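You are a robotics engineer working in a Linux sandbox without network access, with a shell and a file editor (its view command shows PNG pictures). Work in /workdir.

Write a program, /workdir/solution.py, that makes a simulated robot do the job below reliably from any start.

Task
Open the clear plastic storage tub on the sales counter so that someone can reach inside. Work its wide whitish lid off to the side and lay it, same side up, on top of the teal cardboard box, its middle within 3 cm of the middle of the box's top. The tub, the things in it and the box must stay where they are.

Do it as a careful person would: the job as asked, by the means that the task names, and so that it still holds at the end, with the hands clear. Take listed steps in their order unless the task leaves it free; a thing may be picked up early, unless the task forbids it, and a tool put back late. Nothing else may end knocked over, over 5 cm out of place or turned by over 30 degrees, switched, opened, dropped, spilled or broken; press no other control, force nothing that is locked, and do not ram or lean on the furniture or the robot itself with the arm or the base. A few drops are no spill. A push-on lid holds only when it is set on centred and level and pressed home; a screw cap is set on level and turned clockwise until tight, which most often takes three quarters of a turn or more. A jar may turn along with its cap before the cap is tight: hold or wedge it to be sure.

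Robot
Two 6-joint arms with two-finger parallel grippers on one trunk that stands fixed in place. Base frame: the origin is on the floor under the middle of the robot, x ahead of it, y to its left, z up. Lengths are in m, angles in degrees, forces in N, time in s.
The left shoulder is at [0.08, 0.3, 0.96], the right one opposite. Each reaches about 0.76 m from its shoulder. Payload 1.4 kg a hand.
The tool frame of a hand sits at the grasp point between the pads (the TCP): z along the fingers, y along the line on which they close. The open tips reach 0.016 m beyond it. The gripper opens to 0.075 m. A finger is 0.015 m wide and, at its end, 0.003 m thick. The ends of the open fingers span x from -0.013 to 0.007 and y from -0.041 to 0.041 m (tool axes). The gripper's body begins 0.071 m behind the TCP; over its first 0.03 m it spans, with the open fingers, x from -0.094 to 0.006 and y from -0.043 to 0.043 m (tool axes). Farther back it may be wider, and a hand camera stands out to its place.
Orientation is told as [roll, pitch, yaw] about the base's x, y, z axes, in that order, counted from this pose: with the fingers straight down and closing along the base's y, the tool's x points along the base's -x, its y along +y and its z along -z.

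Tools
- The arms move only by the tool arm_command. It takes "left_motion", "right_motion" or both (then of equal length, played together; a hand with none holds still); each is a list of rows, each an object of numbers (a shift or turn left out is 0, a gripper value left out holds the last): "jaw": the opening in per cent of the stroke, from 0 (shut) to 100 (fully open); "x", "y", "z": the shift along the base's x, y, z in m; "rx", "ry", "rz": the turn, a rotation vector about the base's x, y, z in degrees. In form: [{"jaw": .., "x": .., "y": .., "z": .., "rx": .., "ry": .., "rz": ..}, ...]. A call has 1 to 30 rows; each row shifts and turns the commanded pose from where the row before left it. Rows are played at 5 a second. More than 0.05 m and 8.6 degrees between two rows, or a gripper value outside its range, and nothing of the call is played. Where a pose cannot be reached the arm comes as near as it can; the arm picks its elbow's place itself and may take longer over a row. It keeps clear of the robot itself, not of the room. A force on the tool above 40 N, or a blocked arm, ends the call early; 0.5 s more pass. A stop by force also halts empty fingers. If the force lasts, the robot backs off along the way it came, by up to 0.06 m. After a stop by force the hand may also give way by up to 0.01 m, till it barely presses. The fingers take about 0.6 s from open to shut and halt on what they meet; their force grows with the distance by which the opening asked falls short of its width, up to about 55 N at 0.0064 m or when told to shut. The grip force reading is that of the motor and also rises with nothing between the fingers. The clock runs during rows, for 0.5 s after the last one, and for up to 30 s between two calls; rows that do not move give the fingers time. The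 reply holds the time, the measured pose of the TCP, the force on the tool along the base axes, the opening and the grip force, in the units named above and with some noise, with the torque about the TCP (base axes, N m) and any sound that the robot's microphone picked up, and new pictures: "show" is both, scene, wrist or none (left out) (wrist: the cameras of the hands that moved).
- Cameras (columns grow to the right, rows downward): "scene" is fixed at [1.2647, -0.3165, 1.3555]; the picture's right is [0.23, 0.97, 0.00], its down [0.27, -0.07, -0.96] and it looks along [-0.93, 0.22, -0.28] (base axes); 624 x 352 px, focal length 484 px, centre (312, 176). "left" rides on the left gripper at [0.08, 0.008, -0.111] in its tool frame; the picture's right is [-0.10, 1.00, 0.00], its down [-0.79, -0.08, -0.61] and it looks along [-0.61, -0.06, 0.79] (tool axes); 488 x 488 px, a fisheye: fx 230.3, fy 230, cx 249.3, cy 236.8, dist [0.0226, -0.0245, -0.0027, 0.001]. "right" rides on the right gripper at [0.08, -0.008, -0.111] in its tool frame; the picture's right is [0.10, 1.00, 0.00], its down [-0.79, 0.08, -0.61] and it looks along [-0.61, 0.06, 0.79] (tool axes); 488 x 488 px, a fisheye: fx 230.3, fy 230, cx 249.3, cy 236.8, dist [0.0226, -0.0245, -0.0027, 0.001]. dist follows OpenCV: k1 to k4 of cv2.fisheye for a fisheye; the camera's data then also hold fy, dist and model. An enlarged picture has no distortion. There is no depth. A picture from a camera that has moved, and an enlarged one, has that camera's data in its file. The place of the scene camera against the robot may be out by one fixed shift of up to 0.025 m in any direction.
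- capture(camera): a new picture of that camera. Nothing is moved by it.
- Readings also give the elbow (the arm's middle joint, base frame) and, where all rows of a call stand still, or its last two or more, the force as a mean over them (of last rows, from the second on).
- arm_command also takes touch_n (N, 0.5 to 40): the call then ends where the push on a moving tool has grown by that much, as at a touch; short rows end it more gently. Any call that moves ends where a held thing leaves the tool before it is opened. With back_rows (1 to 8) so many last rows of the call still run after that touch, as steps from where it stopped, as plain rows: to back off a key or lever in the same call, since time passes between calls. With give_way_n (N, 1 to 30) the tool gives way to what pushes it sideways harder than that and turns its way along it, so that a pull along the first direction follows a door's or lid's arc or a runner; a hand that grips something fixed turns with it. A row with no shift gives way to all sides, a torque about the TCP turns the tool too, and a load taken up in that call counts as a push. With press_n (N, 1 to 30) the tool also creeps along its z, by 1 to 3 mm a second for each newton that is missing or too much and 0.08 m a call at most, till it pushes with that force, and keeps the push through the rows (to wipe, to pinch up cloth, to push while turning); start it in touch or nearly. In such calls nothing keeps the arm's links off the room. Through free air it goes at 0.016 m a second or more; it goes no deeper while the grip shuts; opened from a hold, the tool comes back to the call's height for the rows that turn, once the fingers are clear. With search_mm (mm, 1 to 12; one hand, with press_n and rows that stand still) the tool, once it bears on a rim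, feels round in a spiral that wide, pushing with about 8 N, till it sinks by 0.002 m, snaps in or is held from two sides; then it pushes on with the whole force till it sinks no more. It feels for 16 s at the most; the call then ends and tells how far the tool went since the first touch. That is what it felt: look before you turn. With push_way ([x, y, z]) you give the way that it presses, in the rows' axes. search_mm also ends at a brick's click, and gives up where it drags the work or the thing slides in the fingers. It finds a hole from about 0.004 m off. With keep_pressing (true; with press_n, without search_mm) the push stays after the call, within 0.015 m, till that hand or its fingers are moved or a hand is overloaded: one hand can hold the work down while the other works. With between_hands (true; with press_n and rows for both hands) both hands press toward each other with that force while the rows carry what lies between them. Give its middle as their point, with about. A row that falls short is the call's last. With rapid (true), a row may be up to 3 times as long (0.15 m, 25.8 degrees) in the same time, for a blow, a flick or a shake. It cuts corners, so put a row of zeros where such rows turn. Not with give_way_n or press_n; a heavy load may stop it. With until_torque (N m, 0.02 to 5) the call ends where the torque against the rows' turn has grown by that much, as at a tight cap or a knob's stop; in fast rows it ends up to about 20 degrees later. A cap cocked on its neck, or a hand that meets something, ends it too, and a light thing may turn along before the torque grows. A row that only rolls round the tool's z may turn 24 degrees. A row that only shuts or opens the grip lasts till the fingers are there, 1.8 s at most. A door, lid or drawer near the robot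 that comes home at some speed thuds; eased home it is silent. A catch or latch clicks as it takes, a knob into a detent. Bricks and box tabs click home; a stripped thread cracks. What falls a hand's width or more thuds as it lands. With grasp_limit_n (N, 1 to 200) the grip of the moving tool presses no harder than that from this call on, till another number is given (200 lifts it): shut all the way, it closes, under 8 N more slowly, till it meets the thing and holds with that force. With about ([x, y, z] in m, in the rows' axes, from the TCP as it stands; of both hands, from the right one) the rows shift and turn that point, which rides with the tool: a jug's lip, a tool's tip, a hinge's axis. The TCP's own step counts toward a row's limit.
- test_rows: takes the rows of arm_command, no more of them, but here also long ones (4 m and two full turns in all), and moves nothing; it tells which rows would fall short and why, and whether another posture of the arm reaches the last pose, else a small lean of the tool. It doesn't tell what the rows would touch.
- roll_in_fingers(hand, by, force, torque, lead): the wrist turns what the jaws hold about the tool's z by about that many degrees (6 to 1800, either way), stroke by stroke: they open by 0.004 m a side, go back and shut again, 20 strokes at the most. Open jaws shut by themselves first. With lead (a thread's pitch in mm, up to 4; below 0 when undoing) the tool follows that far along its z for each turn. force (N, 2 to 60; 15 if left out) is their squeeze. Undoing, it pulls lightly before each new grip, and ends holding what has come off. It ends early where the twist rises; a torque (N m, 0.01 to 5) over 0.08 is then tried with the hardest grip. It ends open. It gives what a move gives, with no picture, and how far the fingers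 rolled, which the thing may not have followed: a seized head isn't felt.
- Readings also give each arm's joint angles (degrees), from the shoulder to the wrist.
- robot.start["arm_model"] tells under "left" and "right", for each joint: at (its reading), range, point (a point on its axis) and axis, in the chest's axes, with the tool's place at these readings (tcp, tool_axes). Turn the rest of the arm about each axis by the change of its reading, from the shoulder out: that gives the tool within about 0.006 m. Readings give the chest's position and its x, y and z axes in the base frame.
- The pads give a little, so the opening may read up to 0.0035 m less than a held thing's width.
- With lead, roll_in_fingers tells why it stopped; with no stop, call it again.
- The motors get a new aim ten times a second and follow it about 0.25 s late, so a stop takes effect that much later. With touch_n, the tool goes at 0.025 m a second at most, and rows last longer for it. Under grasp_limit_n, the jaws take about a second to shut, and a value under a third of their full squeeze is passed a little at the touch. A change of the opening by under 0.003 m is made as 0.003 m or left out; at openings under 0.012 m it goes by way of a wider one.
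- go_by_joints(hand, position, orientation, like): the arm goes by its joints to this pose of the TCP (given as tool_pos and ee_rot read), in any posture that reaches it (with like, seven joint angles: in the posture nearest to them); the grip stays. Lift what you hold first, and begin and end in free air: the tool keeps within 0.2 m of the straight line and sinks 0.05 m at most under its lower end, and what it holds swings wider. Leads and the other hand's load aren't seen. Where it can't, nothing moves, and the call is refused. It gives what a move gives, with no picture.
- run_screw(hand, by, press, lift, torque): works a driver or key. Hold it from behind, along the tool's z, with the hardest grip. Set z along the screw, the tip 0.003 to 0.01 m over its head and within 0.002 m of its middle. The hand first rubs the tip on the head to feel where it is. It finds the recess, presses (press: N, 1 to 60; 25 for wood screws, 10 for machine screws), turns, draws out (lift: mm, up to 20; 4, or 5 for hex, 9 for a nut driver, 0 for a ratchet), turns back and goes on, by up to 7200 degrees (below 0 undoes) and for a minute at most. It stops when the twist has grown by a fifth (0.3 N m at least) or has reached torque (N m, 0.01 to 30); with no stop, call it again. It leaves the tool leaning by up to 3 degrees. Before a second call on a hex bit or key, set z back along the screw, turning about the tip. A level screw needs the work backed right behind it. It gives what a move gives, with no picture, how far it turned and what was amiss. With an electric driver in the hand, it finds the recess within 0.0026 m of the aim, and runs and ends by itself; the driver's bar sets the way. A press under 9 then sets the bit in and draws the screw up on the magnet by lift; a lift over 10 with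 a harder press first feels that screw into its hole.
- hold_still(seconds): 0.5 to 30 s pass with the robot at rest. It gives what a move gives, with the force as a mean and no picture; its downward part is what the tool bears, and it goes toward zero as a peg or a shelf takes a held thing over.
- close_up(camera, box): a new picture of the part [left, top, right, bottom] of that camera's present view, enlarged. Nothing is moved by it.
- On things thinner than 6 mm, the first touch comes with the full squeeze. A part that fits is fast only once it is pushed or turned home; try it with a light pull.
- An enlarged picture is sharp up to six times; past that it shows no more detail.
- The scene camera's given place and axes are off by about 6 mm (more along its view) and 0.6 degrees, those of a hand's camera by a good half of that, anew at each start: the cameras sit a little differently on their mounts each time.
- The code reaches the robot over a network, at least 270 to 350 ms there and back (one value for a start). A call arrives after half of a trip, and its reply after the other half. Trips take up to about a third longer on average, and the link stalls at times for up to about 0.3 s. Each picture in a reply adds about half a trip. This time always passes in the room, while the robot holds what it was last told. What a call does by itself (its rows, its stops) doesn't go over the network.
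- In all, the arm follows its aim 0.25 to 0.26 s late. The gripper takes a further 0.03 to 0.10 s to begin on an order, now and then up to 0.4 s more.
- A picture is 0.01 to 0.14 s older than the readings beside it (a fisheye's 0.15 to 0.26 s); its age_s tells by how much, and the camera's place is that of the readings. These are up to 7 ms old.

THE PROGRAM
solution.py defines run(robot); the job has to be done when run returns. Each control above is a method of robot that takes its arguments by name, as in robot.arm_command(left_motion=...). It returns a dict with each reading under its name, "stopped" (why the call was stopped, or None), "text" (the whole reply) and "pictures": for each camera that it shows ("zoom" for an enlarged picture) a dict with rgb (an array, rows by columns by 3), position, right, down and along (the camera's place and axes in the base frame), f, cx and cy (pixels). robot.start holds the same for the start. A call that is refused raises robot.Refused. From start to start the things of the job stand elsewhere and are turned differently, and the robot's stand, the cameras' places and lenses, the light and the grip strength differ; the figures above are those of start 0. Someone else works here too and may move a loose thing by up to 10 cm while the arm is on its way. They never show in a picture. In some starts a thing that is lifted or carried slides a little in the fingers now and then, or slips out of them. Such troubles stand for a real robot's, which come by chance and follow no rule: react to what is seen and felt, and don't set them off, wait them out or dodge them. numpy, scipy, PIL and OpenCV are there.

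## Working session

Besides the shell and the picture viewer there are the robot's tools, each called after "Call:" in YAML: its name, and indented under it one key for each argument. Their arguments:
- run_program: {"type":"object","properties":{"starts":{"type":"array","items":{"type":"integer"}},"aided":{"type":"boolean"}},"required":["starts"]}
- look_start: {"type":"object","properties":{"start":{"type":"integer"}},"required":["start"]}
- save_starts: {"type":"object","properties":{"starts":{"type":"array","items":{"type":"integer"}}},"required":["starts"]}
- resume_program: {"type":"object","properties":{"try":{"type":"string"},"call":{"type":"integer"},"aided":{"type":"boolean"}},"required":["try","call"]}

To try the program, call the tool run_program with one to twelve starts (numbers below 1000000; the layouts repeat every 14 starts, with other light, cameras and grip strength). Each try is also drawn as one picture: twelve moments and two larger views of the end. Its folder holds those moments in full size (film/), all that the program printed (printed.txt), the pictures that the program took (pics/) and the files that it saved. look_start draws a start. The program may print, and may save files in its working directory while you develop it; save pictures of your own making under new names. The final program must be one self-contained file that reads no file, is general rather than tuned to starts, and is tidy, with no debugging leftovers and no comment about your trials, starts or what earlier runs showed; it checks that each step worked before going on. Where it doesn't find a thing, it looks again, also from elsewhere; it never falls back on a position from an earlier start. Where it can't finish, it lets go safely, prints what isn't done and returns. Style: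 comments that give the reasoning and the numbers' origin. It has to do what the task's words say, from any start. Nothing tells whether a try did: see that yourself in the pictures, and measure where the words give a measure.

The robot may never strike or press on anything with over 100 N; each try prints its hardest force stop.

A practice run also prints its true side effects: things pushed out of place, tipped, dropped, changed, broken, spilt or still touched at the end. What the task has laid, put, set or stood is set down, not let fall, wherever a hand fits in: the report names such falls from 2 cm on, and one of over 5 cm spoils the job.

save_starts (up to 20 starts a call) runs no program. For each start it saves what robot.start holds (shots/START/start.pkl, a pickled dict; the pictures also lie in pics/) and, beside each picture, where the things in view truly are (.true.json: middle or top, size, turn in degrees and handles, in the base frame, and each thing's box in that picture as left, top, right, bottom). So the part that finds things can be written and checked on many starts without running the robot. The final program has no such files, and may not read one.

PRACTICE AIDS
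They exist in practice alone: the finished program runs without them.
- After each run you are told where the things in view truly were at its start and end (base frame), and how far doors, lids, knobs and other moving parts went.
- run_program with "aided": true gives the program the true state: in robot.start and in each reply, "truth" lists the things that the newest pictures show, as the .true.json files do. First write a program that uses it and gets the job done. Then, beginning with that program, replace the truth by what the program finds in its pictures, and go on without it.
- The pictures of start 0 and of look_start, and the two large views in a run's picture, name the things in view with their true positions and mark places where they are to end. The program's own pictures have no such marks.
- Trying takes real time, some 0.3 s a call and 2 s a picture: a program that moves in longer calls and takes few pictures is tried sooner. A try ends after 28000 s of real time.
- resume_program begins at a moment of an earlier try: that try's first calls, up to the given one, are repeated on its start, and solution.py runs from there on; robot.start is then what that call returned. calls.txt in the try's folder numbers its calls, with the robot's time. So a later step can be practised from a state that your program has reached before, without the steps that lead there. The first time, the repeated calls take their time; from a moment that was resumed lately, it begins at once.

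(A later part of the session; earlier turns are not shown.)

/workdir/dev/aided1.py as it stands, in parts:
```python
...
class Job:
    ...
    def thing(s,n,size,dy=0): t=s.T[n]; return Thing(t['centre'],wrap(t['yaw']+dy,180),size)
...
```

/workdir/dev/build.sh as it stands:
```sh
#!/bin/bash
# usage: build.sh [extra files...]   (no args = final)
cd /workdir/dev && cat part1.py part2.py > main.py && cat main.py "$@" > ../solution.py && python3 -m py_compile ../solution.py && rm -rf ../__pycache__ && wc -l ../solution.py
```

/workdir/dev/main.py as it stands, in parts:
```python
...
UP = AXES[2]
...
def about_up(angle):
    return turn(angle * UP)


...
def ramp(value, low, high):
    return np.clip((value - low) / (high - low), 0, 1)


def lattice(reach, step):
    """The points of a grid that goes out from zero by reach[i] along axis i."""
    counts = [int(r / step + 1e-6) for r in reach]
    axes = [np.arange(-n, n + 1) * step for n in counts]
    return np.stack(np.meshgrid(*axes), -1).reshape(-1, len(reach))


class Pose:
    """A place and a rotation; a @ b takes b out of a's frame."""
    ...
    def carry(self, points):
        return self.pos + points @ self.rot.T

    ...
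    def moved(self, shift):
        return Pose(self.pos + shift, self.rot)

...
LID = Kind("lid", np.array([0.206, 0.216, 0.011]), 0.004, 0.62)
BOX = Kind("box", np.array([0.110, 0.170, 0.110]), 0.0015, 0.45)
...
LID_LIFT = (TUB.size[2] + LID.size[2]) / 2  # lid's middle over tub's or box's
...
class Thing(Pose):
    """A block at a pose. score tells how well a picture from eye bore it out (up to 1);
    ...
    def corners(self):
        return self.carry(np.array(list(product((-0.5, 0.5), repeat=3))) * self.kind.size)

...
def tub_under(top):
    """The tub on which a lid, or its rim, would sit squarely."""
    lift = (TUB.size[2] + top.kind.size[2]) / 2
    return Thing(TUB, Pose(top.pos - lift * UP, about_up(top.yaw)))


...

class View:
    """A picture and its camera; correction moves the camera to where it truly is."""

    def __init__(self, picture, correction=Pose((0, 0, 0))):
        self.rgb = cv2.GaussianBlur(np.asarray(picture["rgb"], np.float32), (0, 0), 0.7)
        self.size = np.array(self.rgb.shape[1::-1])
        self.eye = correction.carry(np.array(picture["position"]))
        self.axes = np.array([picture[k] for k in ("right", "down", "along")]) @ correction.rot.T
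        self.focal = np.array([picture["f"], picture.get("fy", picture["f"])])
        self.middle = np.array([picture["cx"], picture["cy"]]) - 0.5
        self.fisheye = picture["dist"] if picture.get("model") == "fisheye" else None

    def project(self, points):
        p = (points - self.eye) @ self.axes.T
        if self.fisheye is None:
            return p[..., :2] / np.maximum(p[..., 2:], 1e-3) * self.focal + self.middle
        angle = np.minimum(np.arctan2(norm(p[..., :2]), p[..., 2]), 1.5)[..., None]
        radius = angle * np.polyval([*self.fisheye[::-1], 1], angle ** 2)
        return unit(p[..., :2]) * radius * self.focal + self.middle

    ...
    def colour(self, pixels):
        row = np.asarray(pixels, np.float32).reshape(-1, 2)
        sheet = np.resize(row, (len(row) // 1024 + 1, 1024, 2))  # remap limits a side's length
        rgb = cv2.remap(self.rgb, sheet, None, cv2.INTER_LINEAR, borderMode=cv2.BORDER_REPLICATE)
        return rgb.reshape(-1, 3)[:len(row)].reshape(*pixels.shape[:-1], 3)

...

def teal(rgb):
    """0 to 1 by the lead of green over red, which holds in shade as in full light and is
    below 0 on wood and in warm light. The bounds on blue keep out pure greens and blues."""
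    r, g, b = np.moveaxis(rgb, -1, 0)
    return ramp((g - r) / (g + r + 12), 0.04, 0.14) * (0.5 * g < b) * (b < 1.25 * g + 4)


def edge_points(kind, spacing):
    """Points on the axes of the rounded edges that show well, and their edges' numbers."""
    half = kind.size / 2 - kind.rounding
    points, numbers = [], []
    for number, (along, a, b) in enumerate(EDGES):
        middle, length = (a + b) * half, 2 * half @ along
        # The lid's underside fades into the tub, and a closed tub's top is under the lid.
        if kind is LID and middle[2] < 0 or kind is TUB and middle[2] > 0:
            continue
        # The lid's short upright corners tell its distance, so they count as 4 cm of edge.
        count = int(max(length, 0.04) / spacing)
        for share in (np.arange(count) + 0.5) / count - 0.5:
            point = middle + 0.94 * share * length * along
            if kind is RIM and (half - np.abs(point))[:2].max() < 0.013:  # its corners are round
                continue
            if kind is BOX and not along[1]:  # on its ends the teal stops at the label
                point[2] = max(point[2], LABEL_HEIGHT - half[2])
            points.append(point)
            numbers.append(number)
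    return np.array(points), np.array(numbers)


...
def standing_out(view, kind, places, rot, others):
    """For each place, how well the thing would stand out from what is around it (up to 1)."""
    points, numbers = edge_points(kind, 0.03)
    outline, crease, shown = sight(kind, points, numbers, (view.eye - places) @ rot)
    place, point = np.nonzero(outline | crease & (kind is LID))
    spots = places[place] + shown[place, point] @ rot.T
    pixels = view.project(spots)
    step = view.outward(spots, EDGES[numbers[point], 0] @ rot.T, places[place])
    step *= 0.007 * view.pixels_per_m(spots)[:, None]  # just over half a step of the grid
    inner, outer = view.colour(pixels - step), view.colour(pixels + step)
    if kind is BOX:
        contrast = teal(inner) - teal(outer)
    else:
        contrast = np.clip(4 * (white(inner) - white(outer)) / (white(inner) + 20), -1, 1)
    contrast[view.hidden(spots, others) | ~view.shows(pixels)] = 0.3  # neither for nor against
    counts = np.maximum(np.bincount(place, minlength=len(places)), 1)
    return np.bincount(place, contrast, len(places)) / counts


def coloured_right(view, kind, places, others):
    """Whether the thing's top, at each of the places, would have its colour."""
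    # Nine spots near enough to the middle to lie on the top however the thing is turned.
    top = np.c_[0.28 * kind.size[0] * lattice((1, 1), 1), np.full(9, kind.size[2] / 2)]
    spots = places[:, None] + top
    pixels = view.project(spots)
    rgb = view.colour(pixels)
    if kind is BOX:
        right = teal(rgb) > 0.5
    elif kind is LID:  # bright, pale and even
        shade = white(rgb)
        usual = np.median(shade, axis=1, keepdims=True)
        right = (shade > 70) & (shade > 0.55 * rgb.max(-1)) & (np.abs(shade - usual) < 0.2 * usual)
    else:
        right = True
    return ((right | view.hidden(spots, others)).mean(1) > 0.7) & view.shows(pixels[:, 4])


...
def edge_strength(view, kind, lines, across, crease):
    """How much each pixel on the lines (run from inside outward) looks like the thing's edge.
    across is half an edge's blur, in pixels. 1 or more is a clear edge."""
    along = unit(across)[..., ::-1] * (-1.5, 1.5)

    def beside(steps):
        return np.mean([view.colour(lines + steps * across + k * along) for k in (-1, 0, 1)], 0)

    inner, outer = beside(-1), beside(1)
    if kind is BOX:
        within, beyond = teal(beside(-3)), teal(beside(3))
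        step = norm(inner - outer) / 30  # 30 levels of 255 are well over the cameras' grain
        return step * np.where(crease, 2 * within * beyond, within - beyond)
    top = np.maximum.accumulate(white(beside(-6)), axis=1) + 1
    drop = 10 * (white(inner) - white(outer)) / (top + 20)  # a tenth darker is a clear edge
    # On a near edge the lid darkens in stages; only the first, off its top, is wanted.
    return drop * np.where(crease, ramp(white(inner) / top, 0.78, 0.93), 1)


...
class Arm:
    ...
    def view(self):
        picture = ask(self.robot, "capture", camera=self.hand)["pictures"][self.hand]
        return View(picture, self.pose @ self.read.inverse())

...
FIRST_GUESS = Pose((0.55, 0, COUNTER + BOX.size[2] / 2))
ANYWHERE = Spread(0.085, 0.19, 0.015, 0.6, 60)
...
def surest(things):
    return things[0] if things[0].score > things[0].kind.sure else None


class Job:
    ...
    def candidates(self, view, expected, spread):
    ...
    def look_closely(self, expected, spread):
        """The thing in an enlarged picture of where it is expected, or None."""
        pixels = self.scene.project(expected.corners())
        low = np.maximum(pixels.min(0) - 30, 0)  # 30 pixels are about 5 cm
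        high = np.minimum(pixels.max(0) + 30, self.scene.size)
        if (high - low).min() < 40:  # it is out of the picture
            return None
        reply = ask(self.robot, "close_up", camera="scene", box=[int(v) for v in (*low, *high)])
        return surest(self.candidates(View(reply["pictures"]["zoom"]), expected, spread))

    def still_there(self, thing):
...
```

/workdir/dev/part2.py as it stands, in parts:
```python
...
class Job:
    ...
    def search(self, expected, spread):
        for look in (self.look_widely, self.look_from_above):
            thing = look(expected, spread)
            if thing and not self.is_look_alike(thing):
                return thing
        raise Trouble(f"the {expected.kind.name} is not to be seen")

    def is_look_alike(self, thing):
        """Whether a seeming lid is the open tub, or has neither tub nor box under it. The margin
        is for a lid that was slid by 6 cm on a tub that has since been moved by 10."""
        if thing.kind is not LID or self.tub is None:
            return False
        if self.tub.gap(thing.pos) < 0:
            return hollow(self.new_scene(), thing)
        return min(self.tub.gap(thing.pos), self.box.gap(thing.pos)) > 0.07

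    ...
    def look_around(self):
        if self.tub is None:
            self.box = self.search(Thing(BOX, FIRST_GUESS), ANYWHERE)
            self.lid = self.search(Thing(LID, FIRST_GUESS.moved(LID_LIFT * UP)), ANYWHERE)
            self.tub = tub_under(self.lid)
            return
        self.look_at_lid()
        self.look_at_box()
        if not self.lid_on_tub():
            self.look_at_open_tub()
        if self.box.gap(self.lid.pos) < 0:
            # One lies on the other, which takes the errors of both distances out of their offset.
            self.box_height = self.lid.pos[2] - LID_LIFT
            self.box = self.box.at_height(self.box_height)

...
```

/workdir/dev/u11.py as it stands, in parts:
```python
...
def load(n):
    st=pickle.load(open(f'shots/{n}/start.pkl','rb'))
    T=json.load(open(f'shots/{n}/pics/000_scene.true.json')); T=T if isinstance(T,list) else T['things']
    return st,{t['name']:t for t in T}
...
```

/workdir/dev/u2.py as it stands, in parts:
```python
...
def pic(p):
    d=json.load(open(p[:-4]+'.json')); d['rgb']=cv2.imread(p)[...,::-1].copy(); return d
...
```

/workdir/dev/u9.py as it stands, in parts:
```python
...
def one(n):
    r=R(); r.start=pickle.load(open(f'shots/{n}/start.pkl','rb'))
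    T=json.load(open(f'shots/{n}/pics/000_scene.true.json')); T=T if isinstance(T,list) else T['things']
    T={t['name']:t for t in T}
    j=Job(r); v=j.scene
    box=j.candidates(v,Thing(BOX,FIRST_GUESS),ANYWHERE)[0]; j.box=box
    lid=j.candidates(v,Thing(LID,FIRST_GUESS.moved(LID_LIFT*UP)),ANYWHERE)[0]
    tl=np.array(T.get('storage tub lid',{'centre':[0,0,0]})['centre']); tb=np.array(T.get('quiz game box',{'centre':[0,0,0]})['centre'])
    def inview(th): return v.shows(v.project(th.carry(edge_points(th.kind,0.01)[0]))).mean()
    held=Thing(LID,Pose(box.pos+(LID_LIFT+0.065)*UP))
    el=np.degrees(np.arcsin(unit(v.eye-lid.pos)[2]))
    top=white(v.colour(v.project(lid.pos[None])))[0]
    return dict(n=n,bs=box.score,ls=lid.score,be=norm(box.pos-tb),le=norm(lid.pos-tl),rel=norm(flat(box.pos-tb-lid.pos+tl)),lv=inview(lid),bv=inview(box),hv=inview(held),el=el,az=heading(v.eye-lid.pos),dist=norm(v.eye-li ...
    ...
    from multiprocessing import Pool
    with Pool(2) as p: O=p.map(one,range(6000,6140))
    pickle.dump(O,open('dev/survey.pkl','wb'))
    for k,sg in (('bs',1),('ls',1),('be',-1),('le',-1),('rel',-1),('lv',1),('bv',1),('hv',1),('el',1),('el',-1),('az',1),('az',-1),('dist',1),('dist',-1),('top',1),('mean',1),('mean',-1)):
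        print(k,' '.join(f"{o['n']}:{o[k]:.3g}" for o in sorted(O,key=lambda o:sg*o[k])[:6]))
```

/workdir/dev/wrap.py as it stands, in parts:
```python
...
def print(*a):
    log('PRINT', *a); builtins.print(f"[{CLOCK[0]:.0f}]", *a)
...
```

```bash
cd /workdir; cat > dev/u12.py <<'E'
import sys
sys.path.insert(0,'dev')
from u11 import *
Q=(50,70,80,85,90); top_,lid_,gain_,fish=[],[],[],[]
L=lambda c,k:(c[...,1]-c[...,0]*k)/(c[...,1]+c[...,0]*k+12)
def gains(v):
    al=v.rgb[::2,::2].reshape(-1,3); al=al[(al.min(1)>20)&(al.max(1)<250)]
    return np.percentile(al[:,1]/al[:,0],Q)
for d in sorted(glob.glob('shots/*')):
    n=int(d.split('/')[1]); st,T=load(n); v=View(st['pictures']['scene'])
    def topcol(name,kind):
        l,t,r,b=T[name]['box']
        bx=Thing(kind,Pose(T[name]['centre'],about_up(T[name]['yaw']+(90 if kind is LID else 0))))
        c=v.project(bx.corners()); off=np.array([(l+r)/2,t])-np.array([(c[:,0].min()+c[:,0].max())/2,c[:,1].min()])
        return np.median(v.colour(v.project(bx.carry(np.c_[0.02*lattice((1,1),1),np.full(9,kind.size[2]/2)]))+off),0)
    k=np.r_[1,gains(v)]
    top_.append(L(topcol('quiz game box',BOX),k)); lid_.append(L(topcol('storage tub lid',LID),k)); gain_.append(k); fish.append(gains(View(st['pictures']['left'])))
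for j,q in enumerate(('raw',)+Q):
    P=lambda a:np.percentile(np.array(a)[:,j],[0,1,5,50,95,100])
    print(q,'box top',P(top_),'lid',P(lid_),'gain',P(gain_))
print(np.percentile(fish,[0,5,50,95,100],axis=0).T)
E
python3 dev/u12.py
```

```text
raw box top [0.01 0.08 0.11 0.16 0.19 0.23] lid [-0.07 -0.05 -0.04 -0.01  0.01  0.05] gain [1. 1. 1. 1. 1. 1.]
50 box top [0.15 0.17 0.19 0.22 0.25 0.26] lid [0.02 0.03 0.03 0.06 0.09 0.11] gain [0.75 0.77 0.81 0.87 0.92 1.01]
70 box top [0.13 0.15 0.16 0.2  0.22 0.23] lid [-0.    0.    0.01  0.03  0.06  0.09] gain [0.78 0.82 0.86 0.91 0.96 1.05]
80 box top [0.12 0.14 0.16 0.19 0.21 0.22] lid [-0.01 -0.01  0.    0.02  0.05  0.08] gain [0.8  0.83 0.87 0.93 0.98 1.08]
85 box top [0.11 0.13 0.15 0.18 0.21 0.22] lid [-0.02 -0.01 -0.01  0.01  0.04  0.07] gain [0.81 0.84 0.89 0.95 0.99 1.09]
90 box top [0.1  0.12 0.14 0.17 0.2  0.21] lid [-0.04 -0.02 -0.02  0.    0.03  0.06] gain [0.83 0.87 0.92 0.97 1.02 1.1 ]
[[0.76 0.82 0.87 0.91 0.95]
 [0.8  0.86 0.92 0.96 0.99]
 [0.81 0.88 0.93 0.97 1.01]
 [0.82 0.88 0.94 0.98 1.01]
 [0.83 0.89 0.94 0.99 1.02]]
```

```bash
cd /workdir/dev; python3 - <<'E'
p1=open('part1.py').read(); p2=open('part2.py').read()
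def rep(s,a,b,n=1):
    assert s.count(a)==n,(s.count(a),a)
    return s.replace(a,b)
p1=rep(p1,'''    """A picture and its camera; correction moves the camera to where it truly is."""

    def __init__(self, picture, correction=Pose((0, 0, 0))):
''','''    """A picture and its camera. correction moves the camera to where it truly is;
    whole is the view of which this one is an enlarged part."""

    def __init__(self, picture, correction=Pose((0, 0, 0)), whole=None):
''')
p1=rep(p1,'''        self.fisheye = picture["dist"] if picture.get("model") == "fisheye" else None
''','''        self.fisheye = picture["dist"] if picture.get("model") == "fisheye" else None
        self.cast = whole.cast if whole else colour_cast(self.rgb)
''')
p1=rep(p1,'''class View:
''','''def colour_cast(rgb):
    """Green over red of what is grey. Most of a room is warmer than grey and little of it
    greener, so the greys come near the top of the picture's ratios."""
    exposed = rgb[(rgb.min(-1) > 20) & (rgb.max(-1) < 250)]
    return np.percentile(exposed[:, 1] / exposed[:, 0], 85) if len(exposed) else 1.0


class View:
''')
a=p1.index('def teal(rgb)'); b=p1.index('def edge_points')
p1=p1[:a]+'''def teal(rgb, view):
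    """0 to 1 by the lead of green over red: 0.11 or more on the box, in shade as in full light,
    about 0 on grey and white, less on wood. The bounds on blue keep out pure greens and blues."""
    r, g, b = np.moveaxis(rgb * np.float32((view.cast, 1, 1)), -1, 0)
    return ramp((g - r) / (g + r + 12), 0.05, 0.14) * (0.5 * g < b) * (b < 1.25 * g + 4)


'''+p1[b:]
p1=rep(p1,'teal(inner) - teal(outer)','teal(inner, view) - teal(outer, view)')
p1=rep(p1,'teal(rgb) > 0.5','teal(rgb, view) > 0.5')
p1=rep(p1,'teal(beside(-3)), teal(beside(3))','teal(beside(-3), view), teal(beside(3), view)')
p2=rep(p2,'''        return surest(self.candidates(View(reply["pictures"]["zoom"]), expected, spread))
''','''        view = View(reply["pictures"]["zoom"], whole=self.scene)
        return surest(self.candidates(view, expected, spread))
''')
open('part1.py','w').write(p1); open('part2.py','w').write(p2)
E
cat part1.py part2.py > main.py; cd ..
cat > dev/u13.py <<'E'
import sys
sys.path.insert(0,'dev')
from u2 import *
np.set_printoptions(precision=3,suppress=True,linewidth=200)
D=pickle.load(open('dev/tubset.pkl','rb'))[1:]; out=[]
for o in D:
    row=[]
    for p,z in ((o['d']+'/pics/001_scene.png',o['d']+'/pics/002_zoom.png'),):
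        cs=[]
        for q in (p,z):
            v=View(pic(q)); c=v.colour(v.project(o['box'][0]+np.c_[0.02*lattice((1,1),1),np.full(9,0.055)])).mean(0); cs.append(c[1]/c[0])
        row.append(cs[1]/cs[0])
    out.append(row)
print('zoom/scene g/r on box top',np.sort(np.ravel(out)))
E
python3 dev/u13.py
python3 - <<'E'
s=open('dev/u9.py').read()
a=s.index('    box=j.candidates'); b=s.index('    tl=')
s=s[:a]+'''    lid=j.candidates(v,Thing(LID,FIRST_GUESS.moved(LID_LIFT*UP)),ANYWHERE)[0]; j.lid=lid; j.tub=tub_under(lid)
    box=j.candidates(v,Thing(BOX,FIRST_GUESS),ANYWHERE)[0]; j.box=box
'''+s[b:]
s=s.replace("range(6000,6140)","[*range(6000,6140),*range(80)]").replace("survey.pkl","survey2.pkl").replace("for k,sg in (('bs',1),('ls',1),('be',-1),('le',-1),('rel',-1),","for k,sg in (('bs',1),('ls',1),('be',-1),('le',-1),('rel',-1),)+0*(")
open('dev/u14.py','w').write(s)
E
time OMP_NUM_THREADS=1 python3 dev/u14.py
```

```text
zoom/scene g/r on box top [0.984 0.99  0.993 0.994 0.994 0.994 0.995 0.996 0.996 0.997 0.998 0.999 0.999 0.999 0.999 1.    1.    1.    1.001 1.001 1.001 1.001 1.001 1.001 1.002 1.002 1.002 1.003 1.003 1.003 1.004 1.006 1.006
 1.007 1.008 1.01  1.012 1.012 1.013 1.013 1.014 1.017 1.022 1.027 1.027]
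Still running in the background as job /tmp/bash_jobs.1000/93a48f2a5f67 (pid 9207).
```

```bash
cd /workdir; tail -6 /tmp/bash_jobs.1000/93a48f2a5f67/stdout; python3 - <<'E'
import pickle,numpy as np
a={o['n']:o for o in pickle.load(open('dev/survey.pkl','rb'))}; b={o['n']:o for o in pickle.load(open('dev/survey2.pkl','rb'))}
for k in('bs','be','rel','le'): print(k,np.percentile([a[n][k] for n in a],[5,50,95]).round(4),np.percentile([b[n][k] for n in a],[5,50,95]).round(4))
E
```

```text
 1.007 1.008 1.01  1.012 1.012 1.013 1.013 1.014 1.017 1.022 1.027 1.027]
bs 16:0.673 55:0.685 20:0.69 44:0.705 62:0.708 6075:0.709
ls 59:0.827 6136:0.878 6103:0.882 6028:0.889 6007:0.892 52:0.904
be 6075:0.0303 6024:0.03 6042:0.0291 6015:0.0288 22:0.0279 6136:0.0268
le 6103:0.0364 6075:0.0342 6015:0.0327 6136:0.0307 52:0.0298 17:0.0294
rel 6103:0.027 6135:0.0196 6122:0.0163 6002:0.0139 6096:0.0137 17:0.0132
bs [0.689  0.8921 0.9509] [0.768  0.9166 0.9682]
be [0.0071 0.0162 0.0293] [0.0071 0.0159 0.0256]
rel [0.0011 0.0045 0.0157] [0.0008 0.0041 0.0117]
le [0.0068 0.0168 0.0275] [0.0068 0.0167 0.0273]
```

```bash
cd /workdir/dev; python3 - <<'E'
p2=open('part2.py').read()
def rep(s,a,b,n=1):
    assert s.count(a)==n,(s.count(a),a)
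    return s.replace(a,b)
p2=rep(p2,'''        if self.tub is None:
            self.box = self.search(Thing(BOX, FIRST_GUESS), ANYWHERE)
            self.lid = self.search(Thing(LID, FIRST_GUESS.moved(LID_LIFT * UP)), ANYWHERE)
            self.tub = tub_under(self.lid)
            return
''','''        if self.box is None:  # the lid first: it is uppermost, and it may hide much of the box
            self.lid = self.search(Thing(LID, FIRST_GUESS.moved(LID_LIFT * UP)), ANYWHERE)
            self.tub = tub_under(self.lid)
            self.box = self.search(Thing(BOX, FIRST_GUESS), ANYWHERE)
            return
''')
p2=rep(p2,'if thing.kind is not LID or self.tub is None:','if thing.kind is not LID or self.box is None:')
open('part2.py','w').write(p2)
E
cp part1.py part1_v5.py; cp part2.py part2_v5.py; ./build.sh wrap.py
```

```text
1191 ../solution.py
```

Call:
run_program:
  starts: [6123,6050,6098,6125,6072,6106,6113,6054,6093,6060,6103,6020]

```text
start 6123: the program ran to its end; ended at 174 s after 97 calls; force stops 0; side effects: none; picture: runs/036_start6123/film.png
truly, at the start (base frame, m): storage tub lid middle [0.6, 0.2, 1.035], turned -90.0 degrees; quiz game box middle [0.603, -0.039, 0.975], turned -165.0 degrees; calculator middle [0.539, 0.46, 0.93], turned -85.0 degrees; clear storage tub middle [0.6, 0.2, 0.975], turned -90.0 degrees; bandana middle [0.531, -0.641, 0.92], its own corners [[0.386, -0.494, 0.921], [0.383, -0.775, 0.921], [0.667, -0.783, 0.921], [0.67, -0.501, 0.921]], 100% lying open
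truly, at the end (base frame, m): storage tub lid middle [0.604, -0.038, 1.035], turned -95.0 degrees; quiz game box middle [0.603, -0.039, 0.975], turned -165.0 degrees; wooden block middle [0.583, 0.238, 0.979], turned -92.0 degrees; calculator middle [0.539, 0.46, 0.93], turned -85.0 degrees; wooden block middle [0.581, 0.207, 0.979], turned -92.0 degrees; bandana middle [0.531, -0.641, 0.92], its own corners [[0.386, -0.494, 0.921], [0.383, -0.775, 0.921], [0.667, -0.783, 0.921], [0.67, -0.501, 0.921]], 100% lying open; desk sign middle [0.642, 0.217, 0.988], turned -95.0 degrees; clear storage tub middle [0.6, 0.2, 0.975], turned -90.0 degrees
[115] Trying again, as the lid has not come down on the box's middle.
[167] Done: the lid lies on the box, 3 mm from its middle.

start 6050: the program ran to its end; ended at 143 s after 66 calls; force stops 0; side effects: none; picture: runs/036_start6050/film.png
truly, at the start (base frame, m): storage tub lid middle [0.6, 0.15, 1.035], turned -90.0 degrees; quiz game box middle [0.626, -0.285, 0.975], turned 99.0 degrees; calculator middle [0.527, 0.41, 0.93], turned -85.0 degrees; till void key middle [0.416, 0.581, 1.096], slid to -0.0 (shut 0.0, open 0.002); clear storage tub middle [0.6, 0.15, 0.975], turned -90.0 degrees; bandana middle [0.531, -0.691, 0.92], its own corners [[0.386, -0.544, 0.921], [0.383, -0.825, 0.921], [0.667, -0.833, 0.921], [0.67, -0.551, 0.921]], 100% lying open; till cash drawer middle [0.395, 0.7, 0.956], slid to 0.0 (shut 0.0, open 0.3)
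truly, at the end (base frame, m): storage tub lid middle [0.63, -0.286, 1.035], turned -76.0 degrees; quiz game box middle [0.626, -0.285, 0.975], turned 99.0 degrees; calculator middle [0.527, 0.41, 0.93], turned -85.0 degrees; wooden block middle [0.583, 0.188, 0.979], turned -92.0 degrees; wooden block middle [0.581, 0.157, 0.979], turned -92.0 degrees; bandana middle [0.531, -0.691, 0.92], its own corners [[0.386, -0.544, 0.921], [0.383, -0.825, 0.921], [0.667, -0.833, 0.921], [0.67, -0.551, 0.921]], 100% lying open
truly, parts that move: till void key slides from 0 (shut) to 2 (open) mm: -0 at the start, -0 to -0 on the way, -0 at the end; till cash drawer slides from 0 (shut) to 300 (open) mm: 0 at the start, 0 to 0 on the way, 0 at the end
[140] Done: the lid lies on the box, 3 mm from its middle.

start 6098: the program ran to its end; ended at 129 s after 65 calls; force stops 0; side effects: none; picture: runs/036_start6098/film.png
truly, at the start (base frame, m): storage tub lid middle [0.55, 0.15, 1.035], turned -90.0 degrees; quiz game box middle [0.567, -0.215, 0.975], turned -56.0 degrees; calculator middle [0.385, 0.41, 0.93], turned -85.0 degrees; clear storage tub middle [0.55, 0.15, 0.975], turned -90.0 degrees; bandana middle [0.481, -0.691, 0.92], its own corners [[0.336, -0.544, 0.921], [0.333, -0.825, 0.921], [0.617, -0.833, 0.921], [0.62, -0.551, 0.921]], 100% lying open; till cash drawer middle [0.345, 0.7, 0.956], slid to 0.0 (shut 0.0, open 0.3)
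truly, at the end (base frame, m): storage tub lid middle [0.559, -0.22, 1.035], turned -100.0 degrees; quiz game box middle [0.567, -0.215, 0.975], turned -56.0 degrees; calculator middle [0.385, 0.41, 0.93], turned -85.0 degrees; wooden block middle [0.533, 0.188, 0.979], turned -92.0 degrees; wooden block middle [0.531, 0.157, 0.979], turned -92.0 degrees; desk sign middle [0.592, 0.167, 0.988], turned -95.0 degrees; card stack middle [0.55, 0.17, 0.945], turned -90.0 degrees; bandana middle [0.481, -0.691, 0.92], its own corners [[0.336, -0.544, 0.921], [0.333, -0.825, 0.921], [0.617, -0.833, 0.921], [0.62, -0.551, 0.921]], 100% lying open; clear storage tub middle [0.55, 0.15, 0.975], turned -90.0 degrees
truly, parts that move: till cash drawer slides from 0 (shut) to 300 (open) mm: 0 at the start, 0 to 0 on the way, 0 at the end
[125] Done: the lid lies on the box, 13 mm from its middle.

start 6125: the program ran to its end; ended at 145 s after 70 calls; force stops 0; side effects: none; picture: runs/036_start6125/film.png
truly, at the start (base frame, m): storage tub lid middle [0.6, 0.15, 1.035], turned -90.0 degrees; quiz game box middle [0.517, -0.097, 0.975], turned 114.0 degrees; calculator middle [0.457, 0.41, 0.93], turned -85.0 degrees; till cash key middle [0.347, 0.581, 1.074], slid to -0.0 (shut 0.0, open 0.002); till void key middle [0.416, 0.581, 1.096], slid to -0.0 (shut 0.0, open 0.002); clear storage tub middle [0.6, 0.15, 0.975], turned -90.0 degrees; bandana middle [0.531, -0.691, 0.92], its own corners [[0.386, -0.544, 0.921], [0.383, -0.825, 0.921], [0.667, -0.833, 0.921], [0.67, -0.551, 0.921]], 100% lying open; till cash drawer middle [0.395, 0.7, 0.956], slid to 0.0 (shut 0.0, open 0.3)
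truly, at the end (base frame, m): storage tub lid middle [0.52, -0.094, 1.035], turned -105.0 degrees; quiz game box middle [0.517, -0.097, 0.975], turned 114.0 degrees; calculator middle [0.457, 0.41, 0.93], turned -85.0 degrees; wooden block middle [0.583, 0.188, 0.979], turned -92.0 degrees; wooden block middle [0.581, 0.157, 0.979], turned -92.0 degrees; desk sign middle [0.642, 0.167, 0.988], turned -95.0 degrees; bandana middle [0.531, -0.691, 0.92], its own corners [[0.386, -0.544, 0.921], [0.383, -0.825, 0.921], [0.667, -0.833, 0.921], [0.67, -0.551, 0.921]], 100% lying open; clear storage tub middle [0.6, 0.15, 0.975], turned -90.0 degrees
truly, parts that move: till cash key slides from 0 (shut) to 2 (open) mm: -0 at the start, -0 to -0 on the way, -0 at the end; till void key slides from 0 (shut) to 2 (open) mm: -0 at the start, -0 to -0 on the way, -0 at the end; till cash drawer slides from 0 (shut) to 300 (open) mm: 0 at the start, 0 to 0 on the way, 0 at the end
[139] Done: the lid lies on the box, 3 mm from its middle.

start 6072: the program ran to its end; ended at 123 s after 64 calls; force stops 0; side effects: none; picture: runs/036_start6072/film.png
truly, at the start (base frame, m): storage tub lid middle [0.55, 0.15, 1.035], turned -90.0 degrees; quiz game box middle [0.569, -0.18, 0.975], turned 51.0 degrees; calculator middle [0.377, 0.41, 0.93], turned -85.0 degrees; clear storage tub middle [0.55, 0.15, 0.975], turned -90.0 degrees; bandana middle [0.481, -0.691, 0.92], its own corners [[0.336, -0.544, 0.921], [0.333, -0.825, 0.921], [0.617, -0.833, 0.921], [0.62, -0.551, 0.921]], 100% lying open; till cash drawer middle [0.345, 0.7, 0.956], slid to 0.0 (shut 0.0, open 0.3)
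truly, at the end (base frame, m): storage tub lid middle [0.569, -0.179, 1.035], turned -90.0 degrees; quiz game box middle [0.569, -0.18, 0.975], turned 51.0 degrees; calculator middle [0.377, 0.41, 0.93], turned -85.0 degrees; wooden block middle [0.533, 0.188, 0.979], turned -92.0 degrees; desk sign middle [0.592, 0.167, 0.988], turned -95.0 degrees; clear storage tub middle [0.55, 0.15, 0.975], turned -90.0 degrees; bandana middle [0.481, -0.691, 0.92], its own corners [[0.336, -0.544, 0.921], [0.333, -0.825, 0.921], [0.617, -0.833, 0.921], [0.62, -0.551, 0.921]], 100% lying open
truly, parts that move: till cash drawer slides from 0 (shut) to 300 (open) mm: 0 at the start, 0 to 0 on the way, 0 at the end; till cash key slides from 0 (shut) to 2 (open) mm: -0 at the start, -0 to -0 on the way, -0 at the end; till void key slides from 0 (shut) to 2 (open) mm: -0 at the start, -0 to -0 on the way, -0 at the end; till five key slides from 0 (shut) to 2 (open) mm: -0 at the start, -0 to -0 on the way, -0 at the end; till one key slides from 0 (shut) to 2 (open) mm: -0 at the start, -0 to -0 on the way, -0 at the end
[119] Done: the lid lies on the box, 1 mm from its middle.

start 6106: the program ran to its end; ended at 148 s after 69 calls; force stops 0; side effects: none; picture: runs/036_start6106/film.png
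truly, at the start (base frame, m): storage tub lid middle [0.6, 0.15, 1.035], turned -90.0 degrees; quiz game box middle [0.626, -0.285, 0.975], turned 99.0 degrees; calculator middle [0.527, 0.41, 0.93], turned -85.0 degrees; till void key middle [0.416, 0.581, 1.096], slid to -0.0 (shut 0.0, open 0.002); clear storage tub middle [0.6, 0.15, 0.975], turned -90.0 degrees; bandana middle [0.531, -0.691, 0.92], its own corners [[0.386, -0.544, 0.921], [0.383, -0.825, 0.921], [0.667, -0.833, 0.921], [0.67, -0.551, 0.921]], 100% lying open; till cash drawer middle [0.395, 0.7, 0.956], slid to 0.0 (shut 0.0, open 0.3)
truly, at the end (base frame, m): storage tub lid middle [0.626, -0.289, 1.035], turned -71.0 degrees; quiz game box middle [0.626, -0.285, 0.975], turned 99.0 degrees; calculator middle [0.527, 0.41, 0.93], turned -85.0 degrees; wooden block middle [0.583, 0.188, 0.979], turned -92.0 degrees; wooden block middle [0.581, 0.157, 0.979], turned -92.0 degrees; bandana middle [0.531, -0.691, 0.92], its own corners [[0.386, -0.544, 0.921], [0.383, -0.825, 0.921], [0.667, -0.833, 0.921], [0.67, -0.551, 0.921]], 100% lying open
truly, parts that move: till void key slides from 0 (shut) to 2 (open) mm: -0 at the start, -0 to -0 on the way, -0 at the end; till cash drawer slides from 0 (shut) to 300 (open) mm: 0 at the start, 0 to 0 on the way, 0 at the end
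[144] Done: the lid lies on the box, 5 mm from its middle.

start 6113: the program ran to its end; ended at 123 s after 68 calls; force stops 0; side effects: none; picture: runs/036_start6113/film.png
truly, at the start (base frame, m): storage tub lid middle [0.55, 0.15, 1.035], turned -90.0 degrees; quiz game box middle [0.537, -0.113, 0.975], turned 43.0 degrees; calculator middle [0.45, 0.366, 0.93], turned -85.0 degrees; clear storage tub middle [0.55, 0.15, 0.975], turned -90.0 degrees; bandana middle [0.481, -0.691, 0.92], its own corners [[0.336, -0.544, 0.921], [0.333, -0.825, 0.921], [0.617, -0.833, 0.921], [0.62, -0.551, 0.921]], 100% lying open; till cash drawer middle [0.345, 0.7, 0.956], slid to 0.0 (shut 0.0, open 0.3)
truly, at the end (base frame, m): storage tub lid middle [0.541, -0.113, 1.035], turned -95.0 degrees; quiz game box middle [0.537, -0.113, 0.975], turned 43.0 degrees; calculator middle [0.45, 0.366, 0.93], turned -85.0 degrees; wooden block middle [0.533, 0.188, 0.979], turned -92.0 degrees; wooden block middle [0.531, 0.157, 0.979], turned -92.0 degrees; desk sign middle [0.592, 0.167, 0.988], turned -95.0 degrees; bandana middle [0.481, -0.691, 0.92], its own corners [[0.336, -0.544, 0.921], [0.333, -0.825, 0.921], [0.617, -0.833, 0.921], [0.62, -0.551, 0.921]], 100% lying open; card stack middle [0.55, 0.17, 0.945], turned -90.0 degrees; clear storage tub middle [0.55, 0.15, 0.975], turned -90.0 degrees
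truly, parts that move: till cash drawer slides from 0 (shut) to 300 (open) mm: 0 at the start, 0 to 0 on the way, 0 at the end; till void key slides from 0 (shut) to 2 (open) mm: -0 at the start, -0 to -0 on the way, -0 at the end; till cash key slides from 0 (shut) to 2 (open) mm: -0 at the start, -0 to -0 on the way, -0 at the end
[120] Done: the lid lies on the box, 3 mm from its middle.

start 6054: the program ran to its end; ended at 127 s after 66 calls; force stops 0; side effects: none; picture: runs/036_start6054/film.png
truly, at the start (base frame, m): storage tub lid middle [0.55, 0.25, 1.035], turned -90.0 degrees; quiz game box middle [0.609, -0.239, 0.975], turned 34.0 degrees; calculator middle [0.45, 0.439, 0.93], turned -85.0 degrees; clear storage tub middle [0.55, 0.25, 0.975], turned -90.0 degrees; bandana middle [0.481, -0.591, 0.92], its own corners [[0.336, -0.444, 0.921], [0.333, -0.725, 0.921], [0.617, -0.733, 0.921], [0.62, -0.451, 0.921]], 100% lying open
truly, at the end (base frame, m): storage tub lid middle [0.612, -0.239, 1.035], turned -95.0 degrees; quiz game box middle [0.609, -0.239, 0.975], turned 34.0 degrees; wooden block middle [0.533, 0.288, 0.979], turned -92.0 degrees; wooden block middle [0.531, 0.257, 0.979], turned -92.0 degrees; calculator middle [0.45, 0.439, 0.93], turned -85.0 degrees; bandana middle [0.481, -0.591, 0.92], its own corners [[0.336, -0.444, 0.921], [0.333, -0.725, 0.921], [0.617, -0.733, 0.921], [0.62, -0.451, 0.921]], 100% lying open; desk sign middle [0.592, 0.267, 0.988], turned -95.0 degrees; clear storage tub middle [0.55, 0.25, 0.975], turned -90.0 degrees; card stack middle [0.55, 0.27, 0.945], turned -90.0 degrees
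truly, parts that move: till void key slides from 0 (shut) to 2 (open) mm: -0 at the start, -0 to -0 on the way, -0 at the end; till cash key slides from 0 (shut) to 2 (open) mm: -0 at the start, -0 to -0 on the way, -0 at the end
[123] Done: the lid lies on the box, 2 mm from its middle.

start 6093: the program ran to its end; ended at 131 s after 66 calls; force stops 0; side effects: none; picture: runs/036_start6093/film.png
truly, at the start (base frame, m): storage tub lid middle [0.55, 0.15, 1.035], turned -90.0 degrees; quiz game box middle [0.556, -0.137, 0.975], turned 93.0 degrees; calculator middle [0.49, 0.41, 0.93], turned -85.0 degrees; clear storage tub middle [0.55, 0.15, 0.975], turned -90.0 degrees; bandana middle [0.481, -0.691, 0.92], its own corners [[0.336, -0.544, 0.921], [0.333, -0.825, 0.921], [0.617, -0.833, 0.921], [0.62, -0.551, 0.921]], 100% lying open; till cash drawer middle [0.345, 0.7, 0.956], slid to 0.0 (shut 0.0, open 0.3)
truly, at the end (base frame, m): storage tub lid middle [0.556, -0.135, 1.035], turned -75.0 degrees; quiz game box middle [0.556, -0.137, 0.975], turned 93.0 degrees; calculator middle [0.49, 0.41, 0.93], turned -85.0 degrees; wooden block middle [0.533, 0.188, 0.979], turned -92.0 degrees; wooden block middle [0.531, 0.157, 0.979], turned -92.0 degrees; desk sign middle [0.592, 0.167, 0.988], turned -95.0 degrees; bandana middle [0.481, -0.691, 0.92], its own corners [[0.336, -0.544, 0.921], [0.333, -0.825, 0.921], [0.617, -0.833, 0.921], [0.62, -0.551, 0.921]], 100% lying open; card stack middle [0.55, 0.17, 0.945], turned -90.0 degrees; clear storage tub middle [0.55, 0.15, 0.975], turned -90.0 degrees
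truly, parts that move: till cash drawer slides from 0 (shut) to 300 (open) mm: 0 at the start, 0 to 0 on the way, 0 at the end; till void key slides from 0 (shut) to 2 (open) mm: -0 at the start, -0 to -0 on the way, -0 at the end; till cash key slides from 0 (shut) to 2 (open) mm: -0 at the start, -0 to -0 on the way, -0 at the end
[127] Done: the lid lies on the box, 2 mm from its middle.

start 6060: the program ran to its end; ended at 125 s after 66 calls; force stops 0; side effects: none; picture: runs/036_start6060/film.png
truly, at the start (base frame, m): storage tub lid middle [0.55, 0.2, 1.035], turned -90.0 degrees; quiz game box middle [0.587, -0.07, 0.975], turned 161.0 degrees; calculator middle [0.372, 0.46, 0.93], turned -85.0 degrees; clear storage tub middle [0.55, 0.2, 0.975], turned -90.0 degrees; bandana middle [0.481, -0.641, 0.92], its own corners [[0.336, -0.494, 0.921], [0.333, -0.775, 0.921], [0.617, -0.783, 0.921], [0.62, -0.501, 0.921]], 100% lying open
truly, at the end (base frame, m): storage tub lid middle [0.587, -0.064, 1.035], turned -124.0 degrees; quiz game box middle [0.587, -0.07, 0.975], turned 161.0 degrees; wooden block middle [0.533, 0.238, 0.979], turned -92.0 degrees; calculator middle [0.372, 0.46, 0.93], turned -85.0 degrees; desk sign middle [0.592, 0.217, 0.988], turned -95.0 degrees; bandana middle [0.481, -0.641, 0.92], its own corners [[0.336, -0.494, 0.921], [0.333, -0.775, 0.921], [0.617, -0.783, 0.921], [0.62, -0.501, 0.921]], 100% lying open; clear storage tub middle [0.55, 0.2, 0.975], turned -90.0 degrees
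truly, parts that move: till void key slides from 0 (shut) to 2 (open) mm: -0 at the start, -0 to -0 on the way, -0 at the end; till cash key slides from 0 (shut) to 2 (open) mm: -0 at the start, -0 to -0 on the way, -0 at the end; till five key slides from 0 (shut) to 2 (open) mm: -0 at the start, -0 to -0 on the way, -0 at the end
[122] Done: the lid lies on the box, 7 mm from its middle.

start 6103: the program ran to its end; ended at 132 s after 68 calls; force stops 0; side effects: none; picture: runs/036_start6103/film.png
truly, at the start (base frame, m): storage tub lid middle [0.55, 0.2, 1.035], turned -90.0 degrees; quiz game box middle [0.608, -0.109, 0.975], turned 83.0 degrees; calculator middle [0.386, 0.46, 0.93], turned -85.0 degrees; clear storage tub middle [0.55, 0.2, 0.975], turned -90.0 degrees; bandana middle [0.481, -0.641, 0.92], its own corners [[0.336, -0.494, 0.921], [0.333, -0.775, 0.921], [0.617, -0.783, 0.921], [0.62, -0.501, 0.921]], 100% lying open
truly, at the end (base frame, m): storage tub lid middle [0.604, -0.109, 1.035], turned -85.0 degrees; quiz game box middle [0.608, -0.109, 0.975], turned 83.0 degrees; calculator middle [0.386, 0.46, 0.93], turned -85.0 degrees; wooden block middle [0.533, 0.238, 0.979], turned -92.0 degrees; wooden block middle [0.531, 0.207, 0.979], turned -92.0 degrees; bandana middle [0.481, -0.641, 0.92], its own corners [[0.336, -0.494, 0.921], [0.333, -0.775, 0.921], [0.617, -0.783, 0.921], [0.62, -0.501, 0.921]], 100% lying open; desk sign middle [0.592, 0.217, 0.988], turned -95.0 degrees; clear storage tub middle [0.55, 0.2, 0.975], turned -90.0 degrees; card stack middle [0.55, 0.22, 0.945], turned -90.0 degrees
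[125] Done: the lid lies on the box, 5 mm from its middle.

start 6020: the program ran to its end; ended at 131 s after 66 calls; force stops 0; side effects: none; picture: runs/036_start6020/film.png
truly, at the start (base frame, m): storage tub lid middle [0.55, 0.15, 1.035], turned -90.0 degrees; quiz game box middle [0.584, -0.079, 0.975], turned 30.0 degrees; clear storage tub middle [0.55, 0.15, 0.975], turned -90.0 degrees; calculator middle [0.56, 0.41, 0.93], turned -85.0 degrees; bandana middle [0.481, -0.691, 0.92], its own corners [[0.336, -0.544, 0.921], [0.333, -0.825, 0.921], [0.617, -0.833, 0.921], [0.62, -0.551, 0.921]], 100% lying open; till cash drawer middle [0.345, 0.7, 0.956], slid to 0.0 (shut 0.0, open 0.3)
truly, at the end (base frame, m): storage tub lid middle [0.584, -0.084, 1.035], turned -90.0 degrees; quiz game box middle [0.584, -0.079, 0.975], turned 30.0 degrees; till void key middle [0.366, 0.581, 1.096], slid to -0.0 (shut 0.0, open 0.002); till cash key middle [0.297, 0.581, 1.074], slid to -0.0 (shut 0.0, open 0.002); wooden block middle [0.533, 0.188, 0.979], turned -92.0 degrees; calculator middle [0.56, 0.41, 0.93], turned -85.0 degrees; desk sign middle [0.592, 0.167, 0.988], turned -95.0 degrees; bandana middle [0.481, -0.691, 0.92], its own corners [[0.336, -0.544, 0.921], [0.333, -0.825, 0.921], [0.617, -0.833, 0.921], [0.62, -0.551, 0.921]], 100% lying open; clear storage tub middle [0.55, 0.15, 0.975], turned -90.0 degrees
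truly, parts that move: till cash drawer slides from 0 (shut) to 300 (open) mm: 0 at the start, 0 to 0 on the way, 0 at the end; till cash key slides from 0 (shut) to 2 (open) mm: -0 at the start, -0 to -0 on the way, -0 at the end; till void key slides from 0 (shut) to 2 (open) mm: -0 at the start, -0 to -0 on the way, -0 at the end
[127] Done: the lid lies on the box, 5 mm from its middle.
```

```bash
cd /workdir; ls; ls dev; cat dev/build.sh; wc -l dev/part1.py dev/part2.py
```

```text
dev
pics
runs
shots
solution.py
start0
tab.py
aided1.py
base.py
brief.sh
build.sh
dbg.py
ds.py
e1.py
e2.py
e3.py
e4.py
e5.py
faults.py
final_v4.py
kin.py
main.py
mont.py
part1.py
part1_v1.py
part1_v2.py
part1_v3.py
part1_v4.py
part1_v5.py
part2.py
part2_v1.py
part2_v2.py
part2_v3.py
part2_v4.py
part2_v5.py
sc1.py
sc2.py
sc3.py
sc4.py
sumlog.py
survey.pkl
survey2.pkl
t1.py
t10.py
t11.py
t12.py
t13.py
t14.py
t15.py
t16.py
t17.py
t18.py
t19.py
t2.py
t20.py
t21.py
t3.py
t4.py
t5.py
t6.py
t7.py
t8.py
t9.py
tubset.pkl
u1.py
u10.py
u11.py
u12.py
u13.py
u14.py
u2.py
u3.py
u4.py
u5.py
u6.py
u7.py
u8.py
u9.py
vis.py
vis_old.py
wrap.py
#!/bin/bash
# usage: build.sh [extra files...]   (no args = final)
cd /workdir/dev && cat part1.py part2.py > main.py && cat main.py "$@" > ../solution.py && python3 -m py_compile ../solution.py && rm -rf ../__pycache__ && wc -l ../solution.py
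  436 dev/part1.py
  677 dev/part2.py
 1113 total
```

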